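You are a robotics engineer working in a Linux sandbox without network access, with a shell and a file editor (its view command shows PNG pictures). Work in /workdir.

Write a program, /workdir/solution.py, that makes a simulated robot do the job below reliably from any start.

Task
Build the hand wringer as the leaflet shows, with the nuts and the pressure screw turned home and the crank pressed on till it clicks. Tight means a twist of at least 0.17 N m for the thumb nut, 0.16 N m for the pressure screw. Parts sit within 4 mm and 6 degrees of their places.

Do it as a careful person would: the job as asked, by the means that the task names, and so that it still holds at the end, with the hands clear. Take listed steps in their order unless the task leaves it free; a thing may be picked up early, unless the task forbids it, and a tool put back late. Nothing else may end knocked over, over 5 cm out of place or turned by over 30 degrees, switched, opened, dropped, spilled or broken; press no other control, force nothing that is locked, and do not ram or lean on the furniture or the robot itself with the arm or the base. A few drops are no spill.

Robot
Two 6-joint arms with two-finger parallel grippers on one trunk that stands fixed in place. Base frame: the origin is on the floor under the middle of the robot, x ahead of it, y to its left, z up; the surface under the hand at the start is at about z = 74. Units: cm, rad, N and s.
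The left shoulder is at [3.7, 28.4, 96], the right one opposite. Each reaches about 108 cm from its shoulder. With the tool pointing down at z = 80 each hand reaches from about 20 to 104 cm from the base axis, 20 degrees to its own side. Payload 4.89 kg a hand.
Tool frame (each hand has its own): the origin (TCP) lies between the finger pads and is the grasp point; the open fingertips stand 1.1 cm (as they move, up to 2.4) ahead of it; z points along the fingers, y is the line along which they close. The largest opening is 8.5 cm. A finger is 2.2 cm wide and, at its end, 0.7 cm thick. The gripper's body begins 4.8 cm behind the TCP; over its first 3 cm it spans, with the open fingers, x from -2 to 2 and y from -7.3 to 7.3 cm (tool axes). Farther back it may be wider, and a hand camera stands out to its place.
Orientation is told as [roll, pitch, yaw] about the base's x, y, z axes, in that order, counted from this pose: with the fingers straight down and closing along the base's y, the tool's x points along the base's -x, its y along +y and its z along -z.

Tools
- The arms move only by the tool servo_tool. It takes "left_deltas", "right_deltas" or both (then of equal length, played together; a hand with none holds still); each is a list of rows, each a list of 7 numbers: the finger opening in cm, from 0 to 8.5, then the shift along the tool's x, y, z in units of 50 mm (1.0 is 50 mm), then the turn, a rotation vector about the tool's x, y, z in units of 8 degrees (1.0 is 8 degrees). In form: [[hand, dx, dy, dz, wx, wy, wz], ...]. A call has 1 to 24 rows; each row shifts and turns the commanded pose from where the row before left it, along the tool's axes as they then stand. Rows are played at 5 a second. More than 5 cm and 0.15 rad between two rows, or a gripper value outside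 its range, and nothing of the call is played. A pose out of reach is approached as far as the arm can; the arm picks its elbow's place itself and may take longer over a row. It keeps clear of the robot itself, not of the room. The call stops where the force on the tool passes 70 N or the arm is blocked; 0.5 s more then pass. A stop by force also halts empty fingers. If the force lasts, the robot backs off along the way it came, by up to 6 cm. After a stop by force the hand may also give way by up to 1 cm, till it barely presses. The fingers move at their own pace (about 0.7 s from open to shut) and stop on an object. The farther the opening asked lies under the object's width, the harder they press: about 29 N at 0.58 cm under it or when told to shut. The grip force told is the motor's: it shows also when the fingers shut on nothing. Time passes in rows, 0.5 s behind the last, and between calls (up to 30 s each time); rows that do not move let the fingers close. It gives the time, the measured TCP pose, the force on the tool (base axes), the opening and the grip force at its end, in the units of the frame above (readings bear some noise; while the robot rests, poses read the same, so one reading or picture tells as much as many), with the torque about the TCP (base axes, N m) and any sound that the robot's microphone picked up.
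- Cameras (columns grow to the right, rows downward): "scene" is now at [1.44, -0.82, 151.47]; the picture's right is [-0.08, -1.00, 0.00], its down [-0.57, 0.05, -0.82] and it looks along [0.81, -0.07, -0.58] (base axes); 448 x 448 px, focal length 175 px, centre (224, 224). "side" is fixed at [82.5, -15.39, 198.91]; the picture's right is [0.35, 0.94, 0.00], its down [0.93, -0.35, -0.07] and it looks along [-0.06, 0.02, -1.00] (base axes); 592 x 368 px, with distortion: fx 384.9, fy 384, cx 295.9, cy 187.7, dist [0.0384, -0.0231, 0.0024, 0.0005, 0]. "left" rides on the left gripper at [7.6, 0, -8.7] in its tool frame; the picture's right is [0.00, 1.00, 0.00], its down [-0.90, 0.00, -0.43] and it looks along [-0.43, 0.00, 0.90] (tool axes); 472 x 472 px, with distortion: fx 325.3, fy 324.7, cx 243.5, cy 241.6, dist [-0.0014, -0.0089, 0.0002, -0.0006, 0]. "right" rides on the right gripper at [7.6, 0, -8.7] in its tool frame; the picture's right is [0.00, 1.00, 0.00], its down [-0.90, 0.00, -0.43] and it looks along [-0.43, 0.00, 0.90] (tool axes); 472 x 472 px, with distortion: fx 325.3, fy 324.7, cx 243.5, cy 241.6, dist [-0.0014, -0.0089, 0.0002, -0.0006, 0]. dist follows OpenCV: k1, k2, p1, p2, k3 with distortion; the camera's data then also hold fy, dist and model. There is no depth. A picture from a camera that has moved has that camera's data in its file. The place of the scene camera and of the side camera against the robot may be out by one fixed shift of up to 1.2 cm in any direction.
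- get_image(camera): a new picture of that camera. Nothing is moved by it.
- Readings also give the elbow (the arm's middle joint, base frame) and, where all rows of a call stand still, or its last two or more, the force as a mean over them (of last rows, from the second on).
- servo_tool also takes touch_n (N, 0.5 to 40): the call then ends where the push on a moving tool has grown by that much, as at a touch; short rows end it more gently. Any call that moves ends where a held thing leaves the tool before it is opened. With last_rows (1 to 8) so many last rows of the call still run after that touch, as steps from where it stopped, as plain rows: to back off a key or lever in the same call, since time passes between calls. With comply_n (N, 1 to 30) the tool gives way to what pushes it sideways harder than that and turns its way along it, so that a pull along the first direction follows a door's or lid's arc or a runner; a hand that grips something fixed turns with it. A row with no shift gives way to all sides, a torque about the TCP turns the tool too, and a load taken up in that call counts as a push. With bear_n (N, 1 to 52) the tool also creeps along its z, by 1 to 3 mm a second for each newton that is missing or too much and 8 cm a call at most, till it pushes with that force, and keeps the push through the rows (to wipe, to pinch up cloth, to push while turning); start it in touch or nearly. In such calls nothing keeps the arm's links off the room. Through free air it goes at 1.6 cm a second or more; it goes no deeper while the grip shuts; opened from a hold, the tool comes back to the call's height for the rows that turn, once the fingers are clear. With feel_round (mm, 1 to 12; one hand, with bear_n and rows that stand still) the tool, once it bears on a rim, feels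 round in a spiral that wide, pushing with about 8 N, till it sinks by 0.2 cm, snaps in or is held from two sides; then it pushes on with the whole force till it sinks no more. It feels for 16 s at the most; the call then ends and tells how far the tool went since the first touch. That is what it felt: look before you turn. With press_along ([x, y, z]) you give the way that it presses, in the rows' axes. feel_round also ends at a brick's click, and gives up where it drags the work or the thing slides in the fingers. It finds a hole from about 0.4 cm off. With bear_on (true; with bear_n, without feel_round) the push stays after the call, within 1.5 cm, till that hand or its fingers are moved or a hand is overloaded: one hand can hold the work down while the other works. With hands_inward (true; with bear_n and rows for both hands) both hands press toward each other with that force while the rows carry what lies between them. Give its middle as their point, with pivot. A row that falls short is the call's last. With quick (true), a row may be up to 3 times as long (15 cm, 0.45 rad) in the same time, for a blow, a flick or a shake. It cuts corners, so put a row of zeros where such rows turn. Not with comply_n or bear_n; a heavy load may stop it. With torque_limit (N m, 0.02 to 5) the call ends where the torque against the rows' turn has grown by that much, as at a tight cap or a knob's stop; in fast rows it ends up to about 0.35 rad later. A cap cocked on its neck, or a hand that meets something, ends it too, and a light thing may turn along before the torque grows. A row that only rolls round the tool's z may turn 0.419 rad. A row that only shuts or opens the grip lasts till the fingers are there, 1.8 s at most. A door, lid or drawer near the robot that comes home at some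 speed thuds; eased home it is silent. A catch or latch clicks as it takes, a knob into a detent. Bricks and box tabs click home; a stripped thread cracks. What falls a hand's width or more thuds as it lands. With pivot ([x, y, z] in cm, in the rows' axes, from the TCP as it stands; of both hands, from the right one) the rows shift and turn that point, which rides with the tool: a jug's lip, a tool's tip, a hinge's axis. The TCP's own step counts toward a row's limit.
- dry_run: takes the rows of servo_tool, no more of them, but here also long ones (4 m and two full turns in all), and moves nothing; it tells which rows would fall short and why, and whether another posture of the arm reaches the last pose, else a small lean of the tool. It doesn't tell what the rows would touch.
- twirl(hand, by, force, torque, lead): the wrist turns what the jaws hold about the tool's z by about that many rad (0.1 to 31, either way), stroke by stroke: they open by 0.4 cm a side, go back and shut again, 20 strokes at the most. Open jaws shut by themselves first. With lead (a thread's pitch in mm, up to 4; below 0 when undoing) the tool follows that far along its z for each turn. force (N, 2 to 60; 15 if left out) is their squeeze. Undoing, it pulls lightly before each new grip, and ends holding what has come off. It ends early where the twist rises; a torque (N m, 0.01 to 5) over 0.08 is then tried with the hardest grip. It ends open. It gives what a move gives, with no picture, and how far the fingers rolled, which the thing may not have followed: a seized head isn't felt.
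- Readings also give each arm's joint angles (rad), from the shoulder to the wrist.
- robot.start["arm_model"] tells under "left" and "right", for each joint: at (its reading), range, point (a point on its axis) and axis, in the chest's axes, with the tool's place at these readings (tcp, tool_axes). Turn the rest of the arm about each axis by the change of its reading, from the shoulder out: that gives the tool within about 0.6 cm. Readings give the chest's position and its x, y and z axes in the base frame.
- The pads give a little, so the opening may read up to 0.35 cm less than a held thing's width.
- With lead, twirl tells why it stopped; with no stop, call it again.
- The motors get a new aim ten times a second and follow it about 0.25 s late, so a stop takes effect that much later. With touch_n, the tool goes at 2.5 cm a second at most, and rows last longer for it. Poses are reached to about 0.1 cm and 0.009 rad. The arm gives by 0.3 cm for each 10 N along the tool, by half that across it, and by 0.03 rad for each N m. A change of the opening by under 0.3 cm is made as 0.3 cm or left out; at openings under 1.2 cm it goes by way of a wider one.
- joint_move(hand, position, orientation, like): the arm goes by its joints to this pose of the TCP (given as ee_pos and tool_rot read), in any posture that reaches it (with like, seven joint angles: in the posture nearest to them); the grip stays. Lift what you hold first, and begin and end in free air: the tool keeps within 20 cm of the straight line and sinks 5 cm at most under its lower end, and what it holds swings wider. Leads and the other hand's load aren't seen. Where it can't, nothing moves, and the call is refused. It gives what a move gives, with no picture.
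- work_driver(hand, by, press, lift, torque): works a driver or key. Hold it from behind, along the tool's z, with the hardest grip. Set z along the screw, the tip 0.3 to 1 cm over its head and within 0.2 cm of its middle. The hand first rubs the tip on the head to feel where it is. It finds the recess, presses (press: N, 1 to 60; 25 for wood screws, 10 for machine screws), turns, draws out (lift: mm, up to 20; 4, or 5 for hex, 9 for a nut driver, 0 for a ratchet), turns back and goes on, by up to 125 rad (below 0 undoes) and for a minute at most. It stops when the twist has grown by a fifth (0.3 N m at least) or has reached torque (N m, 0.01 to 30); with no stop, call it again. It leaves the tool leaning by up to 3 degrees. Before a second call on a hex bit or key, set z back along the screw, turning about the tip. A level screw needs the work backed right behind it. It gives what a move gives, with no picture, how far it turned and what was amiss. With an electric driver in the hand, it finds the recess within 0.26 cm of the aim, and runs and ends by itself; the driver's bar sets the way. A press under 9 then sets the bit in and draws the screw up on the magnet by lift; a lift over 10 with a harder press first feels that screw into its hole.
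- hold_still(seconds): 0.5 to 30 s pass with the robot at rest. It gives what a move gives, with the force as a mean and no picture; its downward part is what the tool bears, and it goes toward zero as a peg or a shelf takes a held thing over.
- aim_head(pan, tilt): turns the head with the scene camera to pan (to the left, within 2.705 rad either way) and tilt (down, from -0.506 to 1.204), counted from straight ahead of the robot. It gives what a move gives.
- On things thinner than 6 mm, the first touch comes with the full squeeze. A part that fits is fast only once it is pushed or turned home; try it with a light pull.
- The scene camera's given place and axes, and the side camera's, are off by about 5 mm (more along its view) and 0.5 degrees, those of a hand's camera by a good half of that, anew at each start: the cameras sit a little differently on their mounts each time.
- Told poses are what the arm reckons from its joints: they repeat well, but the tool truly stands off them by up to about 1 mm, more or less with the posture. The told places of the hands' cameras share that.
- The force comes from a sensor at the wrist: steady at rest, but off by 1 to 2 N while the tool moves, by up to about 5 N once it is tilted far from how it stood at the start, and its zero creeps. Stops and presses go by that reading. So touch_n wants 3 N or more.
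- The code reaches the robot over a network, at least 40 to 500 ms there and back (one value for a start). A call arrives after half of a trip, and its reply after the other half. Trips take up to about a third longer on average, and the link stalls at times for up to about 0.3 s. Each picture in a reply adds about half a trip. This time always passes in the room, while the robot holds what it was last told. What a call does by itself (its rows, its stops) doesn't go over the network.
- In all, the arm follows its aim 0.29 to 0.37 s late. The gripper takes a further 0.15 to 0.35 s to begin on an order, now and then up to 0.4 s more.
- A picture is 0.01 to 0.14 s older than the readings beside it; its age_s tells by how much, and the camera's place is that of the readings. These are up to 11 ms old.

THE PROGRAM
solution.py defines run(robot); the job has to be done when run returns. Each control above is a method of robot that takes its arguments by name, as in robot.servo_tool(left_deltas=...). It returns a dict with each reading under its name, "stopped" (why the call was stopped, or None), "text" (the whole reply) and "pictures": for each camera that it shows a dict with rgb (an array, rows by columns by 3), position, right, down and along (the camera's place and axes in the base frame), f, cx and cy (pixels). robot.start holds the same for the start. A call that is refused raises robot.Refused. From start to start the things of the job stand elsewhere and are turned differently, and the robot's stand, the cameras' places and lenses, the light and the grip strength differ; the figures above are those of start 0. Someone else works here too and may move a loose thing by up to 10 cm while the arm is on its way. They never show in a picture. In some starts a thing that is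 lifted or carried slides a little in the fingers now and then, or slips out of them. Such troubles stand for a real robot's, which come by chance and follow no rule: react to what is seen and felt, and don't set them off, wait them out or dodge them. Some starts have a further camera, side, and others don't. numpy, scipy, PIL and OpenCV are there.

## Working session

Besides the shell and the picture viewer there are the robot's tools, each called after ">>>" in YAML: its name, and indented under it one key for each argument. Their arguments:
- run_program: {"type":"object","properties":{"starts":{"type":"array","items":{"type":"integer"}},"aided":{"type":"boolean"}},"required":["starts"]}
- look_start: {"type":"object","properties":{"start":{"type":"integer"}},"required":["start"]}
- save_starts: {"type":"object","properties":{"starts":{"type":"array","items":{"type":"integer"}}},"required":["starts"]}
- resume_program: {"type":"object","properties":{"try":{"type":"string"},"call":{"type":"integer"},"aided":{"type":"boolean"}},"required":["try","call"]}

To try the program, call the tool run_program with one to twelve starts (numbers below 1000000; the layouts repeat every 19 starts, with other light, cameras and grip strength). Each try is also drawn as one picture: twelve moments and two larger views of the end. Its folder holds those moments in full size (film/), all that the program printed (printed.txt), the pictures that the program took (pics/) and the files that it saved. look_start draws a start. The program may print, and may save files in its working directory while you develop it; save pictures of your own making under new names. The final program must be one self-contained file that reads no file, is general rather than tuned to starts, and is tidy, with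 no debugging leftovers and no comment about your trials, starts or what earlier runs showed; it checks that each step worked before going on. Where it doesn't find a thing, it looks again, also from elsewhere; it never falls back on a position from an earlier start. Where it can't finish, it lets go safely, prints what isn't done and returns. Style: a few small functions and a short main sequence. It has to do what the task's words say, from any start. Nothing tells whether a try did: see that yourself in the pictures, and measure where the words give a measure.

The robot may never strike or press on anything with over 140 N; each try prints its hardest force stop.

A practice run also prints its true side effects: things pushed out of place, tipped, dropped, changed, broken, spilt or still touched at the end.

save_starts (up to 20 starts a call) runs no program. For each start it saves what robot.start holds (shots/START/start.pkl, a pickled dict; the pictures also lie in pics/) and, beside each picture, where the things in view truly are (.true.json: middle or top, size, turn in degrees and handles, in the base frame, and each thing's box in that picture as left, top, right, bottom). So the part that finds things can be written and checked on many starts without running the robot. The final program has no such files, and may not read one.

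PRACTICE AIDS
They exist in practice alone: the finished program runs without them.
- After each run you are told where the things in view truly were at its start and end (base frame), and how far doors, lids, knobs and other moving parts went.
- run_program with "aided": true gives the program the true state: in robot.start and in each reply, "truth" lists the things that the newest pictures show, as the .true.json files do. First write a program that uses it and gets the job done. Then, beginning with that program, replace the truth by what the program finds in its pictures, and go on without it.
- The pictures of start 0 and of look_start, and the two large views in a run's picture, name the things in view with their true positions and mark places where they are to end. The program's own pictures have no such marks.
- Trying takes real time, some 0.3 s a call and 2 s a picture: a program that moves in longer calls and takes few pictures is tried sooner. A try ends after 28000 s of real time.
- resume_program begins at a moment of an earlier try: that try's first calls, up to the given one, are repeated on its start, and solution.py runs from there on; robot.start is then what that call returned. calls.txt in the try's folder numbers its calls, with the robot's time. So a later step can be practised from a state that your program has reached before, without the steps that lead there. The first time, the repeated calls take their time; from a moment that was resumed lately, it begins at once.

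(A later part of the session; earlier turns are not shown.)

```bash
cd /workdir; cat src/c_vision.py src/d_arms.py
```

```text
# ---------------------------------------------------------------- pictures and edge fitting

def camera_pose(picture):
    T = shift(*picture["position"])
    T[:3, :3] = Rotation.from_matrix(np.array([picture[k] for k in ("right", "down", "along")]).T).as_matrix()
    return T


class View:
    """A picture, the pose of its camera, and the shapes of the hand that took it."""

    def __init__(self, picture, camera, blockers=()):
        self.rgb = np.ascontiguousarray(picture["rgb"], np.uint8)
        self.focal = np.array([picture["f"], picture.get("fy", picture["f"])])
        self.middle = np.array([picture["cx"], picture["cy"]])
        self.dist = np.array(picture.get("dist", np.zeros(5)), float)
        self.pose, self.blockers = camera, list(blockers)

    def project(self, points):
        k1, k2, p1, p2, k3 = self.dist
        points = apply(inv(self.pose), points)
        depth = np.maximum(points[..., 2], 1e-3)
        x, y = np.clip(points[..., 0] / depth, -2, 2), np.clip(points[..., 1] / depth, -2, 2)
        r = x * x + y * y
        u = x * k + 2 * p1 * x * y + p2 * (r + 2 * x * x)
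        v = y * k + 2 * p2 * x * y + p1 * (r + 2 * y * y)
        return np.stack([u, v], -1) * self.focal + self.middle

    def holds(self, uv, border=4):
        return np.all((uv > border) & (uv < np.array(self.rgb.shape[1::-1]) - 1 - border), axis=-1)

    def clear(self, points, others=()):
        """Which points are in the picture and hidden neither by the hand nor by the others."""
        free = self.holds(self.project(points))
        for things, slack in ((self.blockers, -0.05), (others, 0.04)):
            for shape, T in things:
                back = inv(T)
                free[free] = ~shape.hides(apply(back, self.pose[:3, 3]), apply(back, points[free]), slack)
        return free

    def edges(self, shape, T, others=()):
        """The indices of the shape's edge points that show in this picture."""
        front = shape.facing(apply(inv(T), self.pose[:3, 3]))
        return front[self.clear(apply(T, shape.points[front]), [(shape, T), *others])]

    @functools.lru_cache(maxsize=8)
    def slopes(self):
        smooth = cv2.GaussianBlur(np.float32(self.rgb), (0, 0), 0.6)
        return [cv2.Scharr(smooth, -1, *d) / 32 for d in ((1, 0), (0, 1))]

    def profiles(self, uv, normals, steps):
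        """At steps along each normal: the colour slope across the edge, and how clear an edge that is (0 to 1)."""
        places = (uv[:, None] + steps[:, None] * normals[:, None]).astype(np.float32)
        gx, gy = (cv2.remap(g, places, None, cv2.INTER_CUBIC) for g in self.slopes())
        nx, ny = normals[:, 0, None, None], normals[:, 1, None, None]
        across = np.linalg.norm(gx * nx + gy * ny, axis=2)
        clearness = np.clip(across - np.linalg.norm(gy * nx - gx * ny, axis=2) - 1.2, 0, None)
        return across, clearness / (clearness + 6)


class Outline:
    """The edges of a shape as one picture should show them."""

    def __init__(self, view, shape, T, seen):
        self.view, self.points = view, apply(T, shape.points[seen])
        self.uv = view.project(self.points)
        run = (view.project(self.points + 0.01 * shape.along[seen] @ T[:3, :3].T) - self.uv) / 0.01
        self.normals, self.lengthwise = unit(run[:, ::-1] * (1, -1)), np.abs(shape.along[seen, 0]) > 0.8
        self.weights = np.minimum(np.linalg.norm(run, axis=1) * shape.length[seen], 6) / 6

    def levers(self, axes):
        """How far each edge moves in the picture per shift and turn of the shape in these axes."""
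        moves = [(self.view.project(self.points + 0.01 * a) - self.uv) / 0.01 for a in axes[:3, :3].T]
        slide = np.stack([np.sum(m * self.normals, 1) for m in moves], 1)
        return np.hstack([slide, np.cross(apply(inv(axes), self.points), slide)])

    def ridges(self, reach):
        """Steps along the normals, the clearness of the edges that peak there, and their exact offsets."""
        steps = np.arange(-reach - 0.5, reach + 0.6, 0.5)
        across, clearness = self.view.profiles(self.uv, self.normals, steps)
        left, mid, right = across[:, :-2], across[:, 1:-1], across[:, 2:]
        fine = np.clip(0.25 * (right - left) / np.maximum(2 * mid - left - right, 1e-6), -0.25, 0.25)
        return clearness[:, 1:-1] * ((mid >= left) & (mid > right)), steps[1:-1] + fine

    def nearest(self, reach):
        """For each point the offset of the likeliest true edge, and that edge's clearness."""
        clearness, offsets = self.ridges(reach)
        best = np.arange(len(offsets)), np.argmax(clearness * np.exp(-0.5 * (offsets / reach) ** 2), axis=1)
        return offsets[best], clearness[best]


SAMPLES = np.random.default_rng(0).normal(size=(3000, 6))


def rough_steps(outlines, axes, spread, count):
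    """The few shifts and turns within the spread that lay the outlines best onto edges."""
    levers = np.vstack([o.levers(axes) for o in outlines])
    weights = np.concatenate([o.weights for o in outlines])
    swing = np.sqrt(np.average(np.square(levers) @ np.square(spread), weights=weights))
    reach = int(np.clip(3 * swing, 4, 40))
    ridges = np.vstack([o.ridges(reach)[0] for o in outlines]).astype(np.float32)
    some = slice(None, None, 1 + len(weights) // 400)
    levers, weights, ridges = levers[some], weights[some] / weights[some].sum(), ridges[some]

    def merits(steps, blur):
        soft = cv2.GaussianBlur(cv2.dilate(ridges, np.ones((1, 1 + 2 * int(blur)))), (0, 1), blur, sigmaY=0.01)
        at = np.clip(np.round(2 * (steps @ levers.T + reach)).astype(int), 0, soft.shape[1] - 1)
        return soft[np.arange(len(soft)), at] @ weights * np.exp(-0.01 * np.sum(np.square(steps / spread), 1))

    steps = 1.2 * SAMPLES * spread
    steps = steps[np.argsort(-merits(steps, max(2.0, 0.4 * swing)))[:4 * count]]
    for scale in 0.3, 0.15, 0.07:
        tries = steps[:, None] + scale * SAMPLES[:150] * spread
        found = merits(tries.reshape(-1, 6), max(1.5, scale * swing)).reshape(len(steps), -1)
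        steps = tries[np.arange(len(steps)), found.argmax(1)]
    chosen = []
    for step in steps[np.argsort(-found.max(1))]:
        if all(np.sqrt(np.square(levers @ (step - other)) @ weights) > 1.2 for other in chosen):
            chosen.append(step)
    return chosen[:count]


class Fit:
    """Moves a shape till its edges lie on those in the pictures.

    `sights` are (view, shape) pairs, `T` is where the shape should be, and `spread` tells how far it may be
    from there, as a shift and a turn in `axes`. Gives `pose`, `evidence` (edge length), `score` (0 to 1) and
    `end_score`, which leaves out the edges that would fit just as well with the thing shifted along its length.
    """

    def __init__(self, sights, T, axes, spread, others=(), tries=3):
        self.start, self.axes, self.spread, self.others = T, axes, np.maximum(spread, 1e-5), others
        self.pose, self.score, self.end_score, self.evidence, self.step = T, 0.0, 0.0, 0.0, np.zeros(6)
        self.sights = self.in_sight(sights, T)
        if not self.sights:
            return
        steps = rough_steps(self.outlines(self.step), axes, self.spread, tries)
        self.step = max((self.refine(step, (2.5, 2, 1.5)) for step in steps), key=self.merit)
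        self.sights = self.in_sight(sights, self.moved(self.step))
        if self.sights:
            self.step = self.refine(self.step, (2, 1.5, 1.5))
            self.pose = self.moved(self.step)
            outlines = self.outlines(self.step)
            (self.score, self.evidence), (share, length) = agreement(outlines), agreement(outlines, 0)
            self.end_score = share if length > 6 else self.score
            self.end_length = length  # dev

    def in_sight(self, sights, T):
        seen = [(view, shape, view.edges(shape, T, self.others)) for view, shape in sights]
        return [(view, shape, edges) for view, shape, edges in seen if np.count_nonzero(shape.length[edges]) >= 12]

    def moved(self, step):
        return self.axes @ pose(step[:3], step[3:]) @ inv(self.axes) @ self.start

    def outlines(self, step):
        return [Outline(view, shape, self.moved(step), seen) for view, shape, seen in self.sights]

    def merit(self, step):
        return agreement(self.outlines(step))[0] * np.exp(-0.01 * np.sum(np.square(step / self.spread)))

    def refine(self, step, reaches):
        for reach in reaches:
            matrix, pull = np.diag(self.spread ** -2), -step / self.spread ** 2
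            for outline in self.outlines(step):
                offsets, clearness = outline.nearest(reach)
                weights = 3 * outline.weights * clearness / (1 + (offsets / (0.4 * reach)) ** 2) ** 2
                levers = outline.levers(self.axes)
                matrix, pull = matrix + levers.T * weights @ levers, pull + levers.T @ (weights * offsets)
            step = step + np.linalg.solve(matrix, pull)
        return step


def agreement(outlines, lengthwise=1):
    """The share of the outlines that lies on clear edges, and their length. Edges along the shape's x may be left out."""
    hits = length = 0.0
    for outline in outlines:
        weights, (offsets, clearness) = outline.weights * np.where(outline.lengthwise, lengthwise, 1), outline.nearest(1.5)
        hits, length = hits + weights @ (clearness * np.exp(-0.5 * (offsets / 0.7) ** 2)), length + weights.sum()
    return hits / max(length, 1e-6), length


# ---------------------------------------------------------------- the arms

DOWN = spin(Y, PI)
FULL_STRETCH, FULL_ROLL = 80.3, 2.95


class Trouble(Exception):
    """A step didn't go as it should. `thing` is the one whose place is in doubt, if any."""

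    def __init__(self, what, thing=None):
        super().__init__(what)
        self.thing = thing


def raised(T, height):
    return shift(z=height) @ T


def pointing_down(T):
    return T @ pose(turn=Rotation.align_vectors([-T[2, :3]], [Z])[0].as_rotvec())


def between(A, B, share):
    T = A @ pose(turn=share * turn_of(inv(A) @ B))
    T[:3, 3] += share * (B[:3, 3] - A[:3, 3])
    return T


def line(A, B, step=3.5, swing=0.13):
    """The poses on the straight way from A to B, without A."""
    length, angle = gap(A, B)
    count = int(max(1, np.ceil(length / step), np.ceil(angle / swing)))
    return [between(A, B, k / count) for k in range(1, count + 1)]


class Posture:
    """How an arm stands when its tool is at a pose: `stretch` (shoulder to wrist), `roll` and `joints`."""

    def __init__(self, side, T):
        self.base, wrist = np.array([6.0, 42.0 * side, 96.0]), apply(T, -24.2 * Z)
        out = wrist - self.base
        self.radius = np.hypot(*out[:2])
        self.pan = np.arctan2(out[1], out[0]) + side * np.arcsin(min(1.0, 13.4 / self.radius))
        across = np.array([-np.sin(self.pan), np.cos(self.pan), 0])
        axis = unit(np.cross(T[:3, 2], across))
        inner = wrist - 10 * axis
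        outer = inner + 13.4 * side * across
        self.stretch = np.linalg.norm(outer - self.base)
        self.roll = np.arctan2(T[:3, 1] @ axis, -T[:3, 0] @ axis)
        bend = np.arccos(np.clip((39.2 ** 2 + self.stretch ** 2 - 42.5 ** 2) / (78.4 * self.stretch), -1, 1))
        forearm = apply(spin(across, bend), unit(self.base - outer))
        self.joints = np.array([wrist, (wrist + inner) / 2, inner, (inner + outer) / 2, outer,
                                *(outer + k * forearm for k in (8, 16, 24))])
        self.sound = (self.stretch < FULL_STRETCH and self.radius > 28 and abs(self.roll) < FULL_ROLL
                      and abs(T[:3, 2] @ across) < 0.845 and (inner[0] > 22 or inner[2] > 88))


def strain(hand, T):
    """How awkward a pose is for the arm."""
    posture = Posture(hand.side, T)
    if not posture.sound:
        return np.inf
    return max(0, posture.stretch - 74) / 6 + max(0, abs(posture.roll) - 1.7) + 0.05 * abs(posture.roll)


class Hand:
    """One arm with its gripper and camera. `aim` is the pose last commanded, `hold` that of the held thing in it."""

    def __init__(self, bench, name):
        self.bench, self.robot, self.name, self.side = bench, bench.robot, name, 1 if name == "left" else -1
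        self.aim, self.opening, self.held, self.hold, self.gripped = self.pose, 8.5, None, None, 0.0
        self.told_mount = inv(self.pose) @ camera_pose(self.robot.start["pictures"][name])
        self.mount, self.gain = self.told_mount, 1.0

    def reading(self, what):
        return np.array(self.bench.reply[f"{self.name}_{what}"])

    @property
    def pose(self):
        T = shift(*self.reading("ee_pos"))
        T[:3, :3] = Rotation.from_euler("xyz", self.reading("tool_rot")).as_matrix()
        return T @ DOWN

    @property
    def width(self):
        return round(float(self.reading("opening")), 1)

    def rows(self, poses):
        moves = [inv(A) @ B for A, B in zip([self.aim, *poses], poses)]
        self.aim = poses[-1]
        return [[float(v) for v in (self.opening, *move[:3, 3] / 5, *np.degrees(turn_of(move)) / 8)] for move in moves]

    def play(self, poses, opening=None, **options):
        """Sends the tool through the poses. Gives the reason if it was stopped on the way."""
        self.opening = self.opening if opening is None else float(np.clip(opening, 0, 8.5))
        return self.bench.play({self: poses}, **options)

    def check_load(self):
        if self.held:
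            thing = self.held
            thing.pose = self.pose @ self.hold
            if self.reading("opening") < self.gripped - 0.45:
                self.held = None
                raise Trouble(f"the {thing.kind.name} slipped out of the fingers", thing)

    def move(self, goal, step=3.5, **options):
        return self.play(line(self.aim, goal, step), **options)

    def grip(self, opening):
        """Sets the fingers and gives the opening that they reach."""
        self.play([self.aim] * 3, opening)
        return float(self.reading("opening"))

    def look(self):
        """Lets the arm settle and takes a picture. The view also carries the hand and its pose."""
        self.bench.reply = self.robot.hold_still(seconds=0.5)
        self.aim = self.pose
        self.check_load()
        picture = self.robot.get_image(camera=self.name)["pictures"][self.name]
        tool = camera_pose(picture) @ inv(self.told_mount)
        view = View(picture, tool @ self.mount, [(hand_shape(self.width, False), tool)])
        view.hand, view.tool, view.opening = self, tool, float(self.reading("opening"))
        log_view(self, view)  # dev
        return view

    def calibrate(self):
        """Finds how the camera truly sits on the hand, from the finger pads at three openings."""
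        sights = []
        for opening in 2.5, 5.5, 8.5:
            self.grip(opening)
            view = self.look()
            view.pose, view.blockers = self.mount, []
            sights.append((view, pads_shape(view.opening)))
        fit = Fit(sights, np.eye(4), self.mount, [0.25, 0.25, 0.4, 0.005, 0.005, 0.005], tries=5)
        note("calibrate", self.name, fit.step.round(4), round(fit.score, 2))  # dev
        if fit.score > 0.55:
            self.mount = inv(fit.pose) @ self.mount
        return fit.score > 0.55

    def room(self, T, opening, obstacles, within=3.0):
        """The clearance of the arm, the hand and its load at a pose."""
        posture = Posture(self.side, T)
        body = [(hand_shape(round(opening, 1)), T)] + ([(self.held.shape, T @ self.hold)] if self.held else [])
        for shape, place in obstacles:
            within = shape.distance(apply(inv(place), posture.joints), within + 6) - 6
        lowest = min(posture.joints[:, 2].min() - 6, *(apply(P, shape.corners)[:, 2].min() for shape, P in body))
        return min(clearance(body, obstacles, within), 4 * (lowest - self.bench.table))

    def can_pass(self, poses, opening, obstacles, need):
        """Whether the arm reaches all these poses, with more clearance than it needs."""
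        return all(Posture(self.side, T).sound and self.room(T, opening, obstacles, need + 0.1) > need for T in poses)

    def within_reach(self, T):
        """The pose, drawn toward the shoulder as far as the arm needs."""
        for _ in range(40):
            posture = Posture(self.side, T)
            if posture.stretch < FULL_STRETCH - 0.5:
                break
            T = shift(*unit((posture.base - T[:3, 3]) * (1, 1, 0))) @ T
        return T

    def sweep(self, A, B, step):
        """Like a line, but slow downward, and the wrist rolls the way round that its joint allows."""
        first, last = Posture(self.side, A).roll, Posture(self.side, B).roll
        level_a, level_b = A @ spin(Z, -first), B @ spin(Z, -last)
        length, angle = gap(level_a, level_b)
        count = int(np.ceil(max(1, length / step, (A[2, 3] - B[2, 3]) / 1.6, (angle + abs(last - first)) / 0.135)))
        levels = [between(level_a, level_b, k / count) for k in range(1, count + 1)]
        return [T @ spin(Z, first + k / count * (last - first)) for k, T in enumerate(levels, 1)]

    def route(self, goal, opening):
        """A clear way to the goal that stays as low as it can, or None."""
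        obstacles, width = self.bench.obstacles(self.held), self.width if self.held else opening
        obstacles += [(hand_shape(other.width), other.pose) for other in self.bench.hands if other is not self]
        ends = [(self.aim, self.room(self.aim, width, obstacles)), (goal, max(0, self.room(goal, width, obstacles)))]
        strained = [end for end, _ in ends if not Posture(self.side, end).sound]

        def clear(T, margin):
            need = min([margin] + [room - 0.25 + 0.08 * margin * gap(T, end)[0] for end, room in ends])
            reached = Posture(self.side, T).sound or any(gap(T, end)[0] < 12 for end in strained)
            return reached and self.room(T, width, obstacles, margin + 0.1) > need

        heights = [0.0, *np.arange(max(self.aim[2, 3], goal[2, 3]), self.bench.table + 50, 4)]
        paces, either = ((2.0, 3.5), (0.5, 1.2)), (False, True)
        for (margin, step), upright, backing, height in itertools.product(paces, either, either, heights):
            first, last = (T @ shift(z=-7 * (backing and room < 3)) for T, room in ends)
            high = [self.within_reach(raised(T, height - T[2, 3])) if height > T[2, 3] else T for T in (first, last)]
            across = [self.within_reach(pointing_down(T)) for T in high if upright]
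            stops = [self.aim, first, high[0], *across, high[1], last, goal]
            legs = [self.sweep(A, B, step) for A, B in zip(stops, stops[1:]) if sum(gap(A, B)) > 1e-4]
            if all(clear(T, margin) for leg in legs for T in leg):
                return [T for leg in legs for T in leg + leg[-1:]] or [goal]
        return None

    def stay_low(self, goal):
        """Takes the load level toward a higher goal as far as the way is clear, so that it has not far to fall."""
        obstacles, ways = self.bench.obstacles(self.held) + [(WORK_ROOM, self.bench.frame.pose)], []
        for start in (raised(self.aim, lift) for lift in (0, 1.5, 3)):
            way = [start, *self.sweep(start, raised(goal, start[2, 3] - goal[2, 3]), 3.5)]
            ways.append(list(itertools.takewhile(lambda T: self.can_pass([T], self.width, obstacles, 2), way)))
        way = max(ways, key=len)
        if len(way) > 2 and self.play(way):
            raise Trouble(f"the {self.name} hand was held up on its way")

    def travel(self, goal, opening=None, alone=True):
        """Goes to a pose in free air, round all that is known to stand in the way. The other hand makes room."""
        for other in self.bench.hands:
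            if alone and other is not self:
                other.park()
        if self.held and goal[2, 3] > self.aim[2, 3] + 6:
            self.stay_low(goal)
        way = self.route(goal, self.opening if opening is None else opening)
        if way is None:
            raise Trouble(f"the {self.name} hand finds no clear way")
        stopped = self.play(way, opening)
        if stopped or gap(self.pose, goal)[0] > 1.0:
            self.aim = self.pose
            raise Trouble(f"the {self.name} hand was held up on its way ({stopped})")

    def park(self):
        aside = pose((42, 58 * self.side, self.bench.table + 36), 0.3 * self.side * Z) @ DOWN
        if gap(self.aim, aside)[0] > 2:
            self.travel(aside, alone=False)

    def viewpoint(self, eye, target):
        """How far from the wish, and at which pose of the tool, the camera can best look from the eye at the target."""
        along, roll, obstacles = unit(np.subtract(target, eye)), Posture(self.side, self.aim).roll, self.bench.obstacles()
        camera = shift(*eye)
        camera[:3, :3] = Rotation.align_vectors([along], [Z])[0].as_matrix()
        poses = [self.within_reach(camera @ turn @ inv(self.mount)) for turn in turns(Z, 12)]
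        return min(((np.linalg.norm(apply(T, self.mount[:3, 3]) - eye) + strain(self, T)
                     + 0.5 * abs(Posture(self.side, T).roll - roll) + 1e3 * (not self.can_pass([T], 8.5, obstacles, 2)), T)
                    for T in poses), key=lambda option: option[0])


class Thing:
    """A thing on the bench. Once it is in the frame, `seat` is its pose in the frame's axes."""

    def __init__(self, kind, T):
        self.kind, self.shape, self.pose, self.seat = kind, kind.shape, T, None


class Bench:
    """The robot's two hands, and what is known of the table and the things on it.

    `bumps` are poses of a tool that couldn't be reached, because the fingers touched something on the way.
    """

    def __init__(self, robot):
        self.robot, self.reply, self.table, self.things = robot, robot.start, 74.0, []
        self.frame, self.rim, self.bumps = None, None, []
        self.hands = [Hand(self, "left"), Hand(self, "right")]

    def place_of(self, thing):
        return thing.pose if thing.seat is None else self.frame.pose @ thing.seat

    def loose(self, *kinds):
        return [thing for thing in self.things if thing.kind in kinds and thing.seat is None]

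    def part_at(self, kind, seat):
        """The part of this kind that has been put on or over the seat, or has fallen right into it, if any."""
        for thing, turn in itertools.product(self.loose(kind), kind.alike):
            if np.less(gap(thing.pose, self.frame.pose @ seat @ turn), (0.35, 0.27 if kind.alike is ANY_TURN else 0.11)).all():
                thing.seat = seat @ turn
        return next((thing for thing in self.things if thing.kind is kind and thing.seat is not None
                     and np.linalg.norm((thing.seat - seat)[:2, 3]) < 2), None)

    def missing(self, kind):
        return kind.count - sum(thing.kind is kind for thing in self.things)

    def obstacles(self, *but):
        return [(thing.shape, self.place_of(thing)) for thing in self.things if thing not in but]

    def play(self, ways, **options):
        """Sends one hand or both through their poses. Gives the reason if they were stopped on the way."""
        for k in range(0, max(map(len, ways.values())), 24):
            rows = {hand.name + "_deltas": hand.rows(poses[k:k + 24]) for hand, poses in ways.items()}
            self.reply = self.robot.servo_tool(**rows, **options)
            for hand in ways:
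                hand.aim = hand.pose if self.reply["stopped"] else hand.aim
                log(hand, len(rows[hand.name + "_deltas"]), options)  # dev
                hand.check_load()
            if self.reply["stopped"]:
                return self.reply["stopped"]
        return None

    def look_from(self, eye, target):
        """A picture from about that place, by the free hand that gets there best."""
        options = [(*hand.viewpoint(eye, target), hand) for hand in self.hands if not hand.held]
        cost, T, hand = min(options, key=lambda o: o[0] + 0.02 * gap(o[1], o[2].aim)[0] - 2 * (o[2].side * eye[1] > 0))
        if cost > 1e3:
            raise Trouble("no hand can get a look from there")
        hand.travel(T, 8.5)
        return hand.look()
```

```bash
cd /workdir; cat src/e_search.py
```

```text
# ---------------------------------------------------------------- finding things on the table

CELL, BINS = 0.2, 8
SURE, LIKELY = 0.36, 0.27


def tint(rgb):
    """Brightness, redness and blueness, such that the light's colour and strength only add to them."""
    r, g, b = np.moveaxis(np.log(np.asarray(rgb, np.float32) + 12), -1, 0)
    return np.stack([g, r - g, b - g], -1)


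def colours(view, uv):
    """The colours at these pixels, without the camera's colour cast."""
    return (cv2.remap(np.float32(view.rgb), np.float32(uv), None, cv2.INTER_LINEAR) + 12) * view.hand.gain - 12


def tints(view, points):
    return tint(colours(view, view.project(points)[None])[0])


def likeness(kind, shown, leeway):
    """How well the colours at some points of some views match a kind of thing (0 to 1)."""
    seen = sorted((tints(view, points).mean(0) for view, points in shown), key=lambda shade: shade[0])
    off = np.median(seen[:3] if kind in BRASS else seen, axis=0) - tint(kind.colour) if seen else np.inf
    tolerance = leeway * np.array((1.0, 0.25, 0.55) if kind in BRASS else (0.5, 0.13, 0.3))
    return np.exp(-0.5 * np.sum(np.square(off / tolerance)))


def template(shape, rest, count=48):
    """Points and directions along those low and level edges of a resting shape that show from above."""
    eye = apply(inv(rest), (3, 2, 400))
    seen = shape.facing(eye)
    seen = seen[~shape.hides(eye, shape.points[seen], 0.01) & (np.abs(shape.along[seen] @ rest[2, :3]) < 0.6)
                & (apply(rest, shape.points[seen])[:, 2] < 9)]
    points, along = apply(rest, shape.points[seen]), shape.along[seen] @ rest[:3, :3].T
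    chosen, distance = [], 1e3 + points[:, 2]
    while len(chosen) < min(count, len(seen)):
        chosen.append(distance.argmax())
        distance = np.minimum(distance, np.linalg.norm((points - points[chosen[-1]])[:, :2], axis=1))
    return points[chosen], np.arctan2(along[chosen, 1], along[chosen, 0])


def odd_rests(kind):
    """The ways in which a thing may lie after a fall: flat or leaning, on the table or on something low."""
    yield from kind.usual_rests
    for rest in kind.rests:
        reaches = np.abs(apply(rest, kind.shape.corners)[:, :2]).max(0)
        tilts = [[tilt for tilt in np.arange(-4, 5) * 0.7 / reach if abs(tilt) < 0.65] for reach in reaches]
        for pitch, roll, height in itertools.product(*tilts, (0, BASE_TOP)):
            yield raised(kind.shape.resting(turn_of(spin(Y, pitch) @ spin(X, roll) @ rest)), height)


def same_place(kind, A, B):
    return np.linalg.norm(apply(A, kind.shape.centre) - apply(B, kind.shape.centre)) < 2.5


def room_for(bench, kind, T):
    """The clearance between a thing at this pose and all known things but those that it may be laid out in."""
    return clearance([(kind.shape, T)], bench.obstacles(*bench.loose(CRADLE, *[STAND] * (kind is SCREW))))


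def gap_under(bench, kind, T):
    """How far a thing at this pose is from anything that could bear it."""
    return min(clearance([(kind.shape, T)], bench.obstacles()), apply(T, kind.shape.corners)[:, 2].min() - bench.table)


def can_lie(bench, kind, T):
    return room_for(bench, kind, T) > -min(0.5, 0.25 * kind.shape.radius) and gap_under(bench, kind, T) < 0.5


def laid_flat(bench, kind, T):
    """The pose nearest to T in which the thing lies flat, on the table if it is about that low."""
    up = T[:3, :3] @ max((rest[2, :3] for rest in kind.rests), key=lambda up: up @ T[2, :3])
    flat = kind.shape.resting(turn_of(pose(turn=Rotation.align_vectors([Z], [up])[0].as_rotvec()) @ T))
    x, y, z = apply(T, kind.shape.centre) - apply(flat, kind.shape.centre)
    return shift(x, y, z if z > bench.table + 0.6 else bench.table) @ flat


def fit_lying(views, shape, T, others, flat):
    """Fits a shape near a pose: either as it lies there, or a little free in all ways."""
    if flat:
        axes, spread = shift(*apply(T, shape.centre)), [0.2, 0.2, 0.04, 0.002, 0.002, 0.25 / shape.radius]
    else:
        size = shape.high - shape.low
        axes, spread = T @ shift(*shape.centre), [0.2] * 3 + [0.6 / np.delete(size, k).max() for k in range(3)]
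    return Fit([(view, shape) for view in views], T, axes, spread, others, tries=1)


def clear_edges(picture):
    """For each direction, how clear an edge of that direction runs through each pixel (0 to 1)."""
    gx, gy = (cv2.Scharr(picture, -1, *d) / 32 for d in ((1, 0), (0, 1)))
    xx, xy, yy = (np.einsum("ijc,ijc->ij", a, b) for a, b in ((gx, gx), (gx, gy), (gy, gy)))
    angles = np.arange(BINS, dtype=np.float32)[:, None, None] * PI / BINS
    across = np.sqrt(np.abs(xx * np.sin(angles) ** 2 - xy * np.sin(2 * angles) + yy * np.cos(angles) ** 2))
    clearness = np.maximum(across - np.roll(across, BINS // 2, axis=0) - 2, 0)
    return clearness / (clearness + 8)


class Chart:
    """What some views show of a patch of the table, redrawn as seen from straight above."""

    def __init__(self, bench, views, outlines):
        self.bench, self.views, self.low, self.layers = bench, views, np.vstack(outlines).min(0), {}
        self.size = 8 * np.ceil((np.vstack(outlines).max(0) - self.low) / CELL / 8).astype(int)
        self.inside = self.mask(outlines, 7)
        self.hiding = bench.obstacles(*bench.loose(STAND, CRADLE, *PARTS))
        nodes = np.stack(np.meshgrid(*map(np.arange, self.size // 8)), -1)
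        self.nodes = np.insert(self.low + CELL * (3.5 + 8 * nodes), 2, bench.table, axis=2)

    def mask(self, outlines, border):
        cells = np.zeros(self.size[::-1], np.uint8)
        for outline in outlines:
            cv2.fillConvexPoly(cells, np.int32((outline - self.low) / CELL), 1)
        return cv2.erode(cells, np.ones((border, border)), borderValue=0)

    def patches(self, cells, width):
        """The rectangles round those patches of cells that are wider than this, the largest first."""
        cells = cv2.morphologyEx(np.uint8(cells), cv2.MORPH_OPEN, np.ones((int(width / CELL),) * 2))
        contours = sorted(cv2.findContours(cells, cv2.RETR_EXTERNAL, cv2.CHAIN_APPROX_SIMPLE)[0], key=cv2.contourArea)
        return [np.float32(self.low + CELL * cv2.boxPoints(cv2.minAreaRect(c))) for c in contours[::-1]]

    def redrawn(self, height):
        """For each view: the cells that it covers, its picture of the plane at that height, and where that holds."""
        nodes = self.nodes + height * Z
        for view in self.views:
            free = np.uint8(view.clear(nodes.reshape(-1, 3), self.hiding).reshape(nodes.shape[:2]))
            x, y, w, h = cv2.boundingRect(free)
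            if w > 2 and h > 2:
                uv = cv2.resize(view.project(nodes[y:y + h, x:x + w]).astype(np.float32), None, fx=8, fy=8)
                valid = cv2.resize(np.float32(free[y:y + h, x:x + w]), None, fx=8, fy=8) > 0.6
                valid[:5] = valid[-5:] = valid[:, :5] = valid[:, -5:] = False
                yield np.s_[..., 8 * y:8 * (y + h), 8 * x:8 * (x + w)], colours(view, uv), valid

    def mean(self, height, measure, depth=1):
        """A measure of the pictures of the plane at that height, as a mean over the views."""
        total, count = np.zeros((depth, *self.size[::-1]), np.float32), np.full(self.size[::-1], 0.3, np.float32)
        for cells, picture, valid in self.redrawn(height):
            total[cells] += valid * measure(picture)
            count[cells] += valid
        return total / count

    def table_top(self):
        """The outline of the table top, and the outlines of the bulky things on it."""
        share = self.mean(0, lambda picture: np.linalg.norm((tint(picture) - tint(WOOD)) * (0.1, 1.5, 1), axis=2) < 0.17)[0]
        rim = self.patches(share > 0.5, 2)[0]
        bulky = self.patches((share < 0.6) & self.mask([rim], 9), 7)
        return rim, [patch + 4 * unit(patch - patch.mean(0)) for patch in bulky]

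    def layer(self, height):
        """For each direction and cell: how clearly the views agree on an edge at that height."""
        if height not in self.layers:
            self.layers[height] = np.uint8(255 * self.mean(height, clear_edges, BINS) * self.inside)
        return self.layers[height]

    def scan(self, shape, rest, count):
        """The likeliest poses of a resting shape, each with the share of its edges that show there."""
        points, directions = template(shape, rest)
        layers = [self.layer(round(2 * height) / 2) for height in points[:, 2]]
        (width, height), best, best_yaw = self.size, np.zeros(self.size[::-1], np.uint16), np.zeros(self.size[::-1])
        for yaw in np.arange(0, 2 * PI, 0.4 / np.linalg.norm(points[:, :2], axis=1).max()):
            total, cells = np.zeros_like(best), np.round(apply(spin(Z, yaw), points)[:, :2] / CELL).astype(int)
            margins = np.hstack([np.clip(sign * cells, 0, self.size) for sign in (1, -1)]).tolist()
            bins = np.round((directions + yaw) * BINS / PI).astype(int) % BINS
            for layer, k, (left, up, right, down) in zip(layers, bins, margins):
                total[down:height - up, right:width - left] += layer[k, up:height - down, left:width - right]
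            best_yaw[total > best] = yaw
            best = np.maximum(best, total)
        for _ in range(count):
            _, score, _, cell = cv2.minMaxLoc(best)
            cv2.circle(best, cell, int(2.0 / CELL), 0, -1)
            place = *(self.low + CELL * np.array(cell)), self.bench.table
            yield score / 255 / len(points), pose(place, best_yaw[cell[::-1]] * Z) @ rest

    def showing(self, kind, T):
        """The nearest few views that show a thing at this pose, each with the points inside it that are in sight."""
        inner = apply(T, kind.shape.inner)
        shown = [(view, inner[view.clear(inner, self.hiding)]) for view in self.views]
        return sorted(((view, points) for view, points in shown if len(points) > 0.4 * len(inner)),
                      key=lambda s: np.linalg.norm(s[0].pose[:3, 3] - inner.mean(0)) / len(s[1]))[:5]

    def examine(self, kind, T, flat=True):
        """How well a thing of this kind explains what the views show near this pose, and its exact pose."""
        shown = self.showing(kind, T)
        match = likeness(kind, shown, 1 if flat else 2)
        if match < 0.3:
            return 0.0, T
        fit = fit_lying([view for view, _ in shown], kind.shape, T, self.hiding, flat)
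        return fit.score * match, fit.pose

    def guesses(self, kind, hints):
        """The likeliest poses of a thing that may lie in any way, the best first."""
        scanned = [found for rest in odd_rests(kind) for found in self.scan(kind.shape, rest, 8)]
        likely = []
        for _, T in sorted(scanned, key=lambda found: -found[0]):
            if len(likely) < 100 and sum(same_place(kind, T, P) for P in likely) < 8 and can_lie(self.bench, kind, T):
                likely.append(T)
        examined = sorted((self.examine(kind, T, False) for T in hints + likely), key=lambda found: -found[0])
        note("guesses", kind.name, [(round(m, 2), fmt(T)) for k, (m, T) in enumerate(examined[:30]) if not any(same_place(kind, T, P) for _, P in examined[:k])])  # dev
        return [T for merit, T in examined if merit > 0.2 and can_lie(self.bench, kind, T)]

    def long_end(self, T):
        """The drive roller's pose, turned so that its long shaft is at the end where the views show more steel."""
        def steel(P):
            tip = apply(P, box(np.linspace(13.7, 15.2, 8), (-0.15, 0.15), (0,)))
            seen = [tints(view, tip[view.clear(tip, self.hiding)]) for view in self.views if view.clear(tip, self.hiding).any()]
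            return np.median(np.vstack(seen) @ (0, -1, 1)) if seen else -1
        note("steel", [round(float(steel(T @ turn)), 2) for turn in HALF_TURNS])  # dev
        return max((T @ turn for turn in HALF_TURNS), key=steel)

    def find(self, kinds):
        """Adds those things of these kinds that are still missing on the bench and lie as they are laid out."""
        found = [(*self.examine(kind, T), kind) for kind in kinds if self.bench.missing(kind)
                 for rest in kind.usual_rests for _, T in self.scan(kind.shape, rest, 14)]
        for merit, T, kind in sorted(found, key=lambda f: -f[0]):
            if merit > 0.25 and self.bench.missing(kind) and room_for(self.bench, kind, T) > -0.35:
                self.add(kind, T)
                note("   merit", round(merit, 2))  # dev

    def add(self, kind, T):
        self.bench.things.append(Thing(kind, self.long_end(T) if kind is DRIVE_ROLLER else T))
        note("found", kind.name, fmt(T))  # dev


def balance(hand, views):
    """Sets the gains of a hand's camera so that the table top has the colour WOOD in its views."""
    seen = np.vstack([view.rgb[:300:6, ::6].reshape(-1, 3) for view in views if view.hand is hand] + [WOOD])
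    wood = np.array(WOOD)
    for width in 0.3, 0.15, 0.1, 0.1:
        wood = np.median(seen[np.linalg.norm((tint(seen) - tint(wood)) * (0.2, 1.5, 1), axis=1) < width], axis=0)
    hand.gain = np.float32((np.array(WOOD) + 12) / (wood + 12))


def rectangle(low, high):
    return np.float32([low, (high[0], low[1]), high, (low[0], high[1])])


def overviews(bench, xs, ys):
    """Pictures from straight above a grid of places, taken in a zigzag."""
    places = [np.array([x, y, bench.table]) for k, y in enumerate(ys) for x in xs[::(-1) ** k]]
    return [bench.look_from(place + 44 * Z, place) for place in places]


def close_views(bench, place):
    """Two slanting pictures of a place, from sides that are well apart and not hidden."""
    views, eyes = [], [place + apply(turn, (-13, 0, 22)) for turn in turns(Z, 8)]
    for wish in place + (-9, 10, 22), place + (-9, -10, 22):
        def awkward(eye):
            hidden = any(shape.hides(apply(inv(T), eye), apply(inv(T), [place + Z]))[0] for shape, T in bench.obstacles())
            return np.linalg.norm(eye - wish) + 30 * hidden
        for eye in sorted(eyes, key=awkward):
            eyes = [other for other in eyes if other is not eye]
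            with contextlib.suppress(Trouble):
                views.append(bench.look_from(eye, place))
                break
    return views


def survey(bench):
    """Finds the table and all things on it. A second round looks from other places for what is missing."""
    views = []
    for xs, ys in ((46, 68, 90), (60, 40, 20, 4, -4, -24, -44, -64)), ((40, 57, 79, 96), (-74, -54, -34, -14, 12, 32, 52)):
        views += overviews(bench, xs, ys)
        for hand in bench.hands:
            balance(hand, views)
        bench.rim, bulky = Chart(bench, views, [rectangle((20, -110), (145, 110))]).table_top()
        Chart(bench, views, bulky or [bench.rim]).find([FRAME, LEAFLET])
        Chart(bench, views, [bench.rim]).find([STAND, *PARTS])
        if not any(map(bench.missing, [FRAME, *PARTS])):
            break
    if bench.missing(FRAME):
        raise Trouble("the frame is nowhere to be seen")
    bench.frame, rollers = bench.loose(FRAME)[0], bench.loose(DRIVE_ROLLER, TOP_ROLLER)
    if len(rollers) == 2 and bench.missing(CRADLE):
        middle = (rollers[0].pose + rollers[1].pose)[:2, 3] / 2
        bench.things.append(Thing(CRADLE, pose((*middle, bench.table), yaw_of(rollers[0].pose) * Z)))


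def find_front(bench):
    """Turns the frame's axes so that its lettered side is the front."""
    for T in sorted((bench.frame.pose @ turn for turn in HALF_TURNS), key=lambda T: apply(T, -Y)[0]):
        try:
            view = bench.look_from(apply(T, (0, -24, 26)), apply(T, (0, -7, 1)))
        except Trouble:
            continue
        T = Fit([(view, FRAME.shape)], T, T, [0.2, 0.2, 0.1, 0.002, 0.002, 0.005], bench.obstacles(bench.frame)).pose
        edge = apply(T, box(np.arange(-11, 11, 0.1), (-7,), (0.8, 0.95, 1.1)))
        light, free = tints(view, edge)[:, :2].sum(1), view.clear(edge, bench.obstacles(bench.frame))
        middle = np.abs(apply(inv(T), edge)[:, 0]) < 5
        if free[middle].mean() > 0.5 and free[~middle].any():
            contrast = np.percentile(light[free & middle], 85) - np.median(light[free & ~middle])
            note("lettering", round(contrast, 2))  # dev
            if (contrast > 0.3) != (T[:3, 1] @ bench.frame.pose[:3, 1] > 0):
                bench.frame.pose = bench.frame.pose @ spin(Z, PI)
            return
    raise Trouble("the frame's lettering can't be seen")


def open_side_up(views, T):
    """Whether the drip pan at this pose shows its hollow, in which the bands along the walls are in shade."""
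    def light(ys):
        points = apply(T, box(np.linspace(-6, 6, 25), ys, (PAN.shape.high[2] * (T[2, 2] > 0),)))
        return np.median(np.concatenate([tints(view, points)[view.clear(points), 0] for view in views]))
    note("hollow", round(float(light((0,)) - light((-2.2, 2.2))), 2))  # dev
    return light((0,)) - light((-2.2, 2.2)) > 0.08


def inspect(bench, kind, guesses):
    """Looks at the guessed poses from close by. Gives how well the thing fits there, any way round, and its pose."""
    centre, others = kind.shape.centre, bench.obstacles()
    views = close_views(bench, apply(guesses[0], centre))
    flips = [pose(centre, PI * axis) @ shift(*-centre) for axis in (0 * X, X, Y, Z)]
    free = [fit_lying(views, kind.shape, T @ flip, others, False) for T in guesses for flip in flips]
    flat = [fit_lying(views, kind.shape, laid_flat(bench, kind, fit.pose), others, True) for fit in free]
    fit = max(free + flat, key=lambda fit: fit.evidence * (fit.score - (0.15 if fit in flat else 0.21)))
    T, inner = fit.pose, apply(fit.pose, kind.shape.inner)
    shown = [(view, inner[view.clear(inner, others)]) for view in views if view.clear(inner, others).any()]
    note("close look", fit in flat, round(fit.score, 2), round(fit.evidence), fmt(fit.pose), 'like', round(float(likeness(kind, shown, 1)), 2), can_lie(bench, kind, T), [(round(f.score, 2), round(f.evidence), f.pose[2, :3].round(1).tolist()) for fs in (free, flat) for k, f in enumerate(fs) if all(g.pose[2, :3] @ f.pose[2, :3] < .8 or g.score <= f.score for g in fs) and f.score > .25][:8])  # dev
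    [show("hunt", view, [(kind.shape, fit.pose)], others=others) for view in views]  # dev
    if fit.evidence < 15 or likeness(kind, shown, 1) < 0.4 or not can_lie(bench, kind, T):
        return 0.0, T
    if kind is PAN and abs(T[2, 2]) > 0.5 and open_side_up(views, T) != (T[2, 2] > 0):
        T = T @ flips[1]
    return fit.score, T


def hunt(bench, chart, kind, hints):
    """Looks in a chart for a thing that may have fallen, and checks the likeliest places. Gives the doubtful finds."""
    guesses, doubtful = chart.guesses(kind, hints), []
    for _ in range(3):
        if guesses and bench.missing(kind):
            here = [T for T in guesses if same_place(kind, T, guesses[0])]
            guesses = [T for T in guesses if not same_place(kind, T, guesses[0])]
            score, T = inspect(bench, kind, here[:8])
            if score > SURE:
                chart.add(kind, T)
            elif score > LIKELY:
                doubtful.append((score, T))
    return doubtful


def check_known(bench, chart, middle):
    """Makes sure that the parts round the middle of a chart still lie where they did, or else looks for them."""
    unclear = [thing for thing in bench.loose(*PARTS) if np.abs(thing.pose[:2, 3] - middle).max() < 17
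               and len(chart.showing(thing.kind, thing.pose)) > 1 and chart.examine(thing.kind, thing.pose, False)[0] < 0.25]
    note("search", middle.round(), "unclear:", [thing.kind.name for thing in unclear])  # dev
    for thing in unclear:
        others = bench.obstacles(thing)
        fit = fit_lying(close_views(bench, thing.pose[:3, 3]), thing.shape, thing.pose, others, True)
        note("still there?", thing.kind.name, round(fit.score, 2), fit.step.round(2))  # dev
        if fit.score < LIKELY:
            bench.things.remove(thing)
            hunt(bench, chart, thing.kind, [thing.pose])


def search(bench, kind, near, hints=()):
    """Looks for a missing part patch by patch, starting at a place. A doubtful find counts if there is no better one."""
    low, high, doubtful = bench.rim.min(0) + 18, bench.rim.max(0) - 18, []
    grid = itertools.product(np.linspace(low[0], high[0], 2), np.linspace(low[1], high[1], 4))
    for middle in [near, *sorted(map(np.array, grid), key=lambda place: np.linalg.norm(place - near))]:
        x, y = middle = np.clip(middle, low - 8, high + 8)
        views = overviews(bench, np.clip((x - 11, x + 11), 40, 96), (y + 11, y - 11))
        chart = Chart(bench, views, [cv2.intersectConvexConvex(rectangle(middle - 25, middle + 25), bench.rim)[1][:, 0]])
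        check_known(bench, chart, middle)
        doubtful += hunt(bench, chart, kind, list(hints))
        if not bench.missing(kind):
            return
    if not doubtful:
        raise Trouble(f"a {kind.name} is nowhere to be seen")
    bench.things.append(Thing(kind, max(doubtful, key=lambda found: found[0])[1]))


def look_again(bench, lost):
    """Finds a thing that isn't where it was. It may just have fallen straight down."""
    bench.things.remove(lost)
    drops = (raised(lost.pose, -depth) for depth in np.arange(0, 50, 0.25))
    search(bench, lost.kind, lost.pose[:2, 3], [next((T for T in drops if gap_under(bench, lost.kind, T) < 0), lost.pose)])


def measure_frame(bench, views, T):
    """How well the frame fits each of two views near this pose, and the pose midway between the two fits."""
    built = [(thing.shape, T @ thing.seat) for thing in bench.things if thing.seat is not None]
    a, b = (Fit([(view, FRAME.shape)], T, T, [0.5, 0.5, 0.03, 0.001, 0.001, 0.025], built, 5) for view in views)
    return (a.score + b.score) / 2 - max(0, gap(a.pose, b.pose)[0] - 0.5), between(a.pose, b.pose, 0.5)


def find_frame(bench):
    """Measures the frame's pose afresh from above, also if it has been moved."""
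    last = bench.frame.pose
    views = [bench.look_from(apply(last, (x, 0, 44)) - 10 * X, apply(last, (x, 0, 0))) for x in (-9, 9)]
    score, T = measure_frame(bench, views, last)
    if score < 0.35:
        chart = Chart(bench, views, [rectangle(last[:2, 3] - 28, last[:2, 3] + 28)])
        chart.hiding = []
        guesses = [min((P @ turn for turn in HALF_TURNS), key=lambda Q: gap(Q, last)[1])
                   for _, P in chart.scan(FRAME.shape, np.eye(4), 6)]
        score, T = max((measure_frame(bench, views, P) for P in [last, *guesses]), key=lambda found: found[0])
    note("frame", round(score, 2), fmt(T))  # dev
    if score < 0.2:
        raise Trouble("the frame can't be made out")
    bench.frame.pose = T
```

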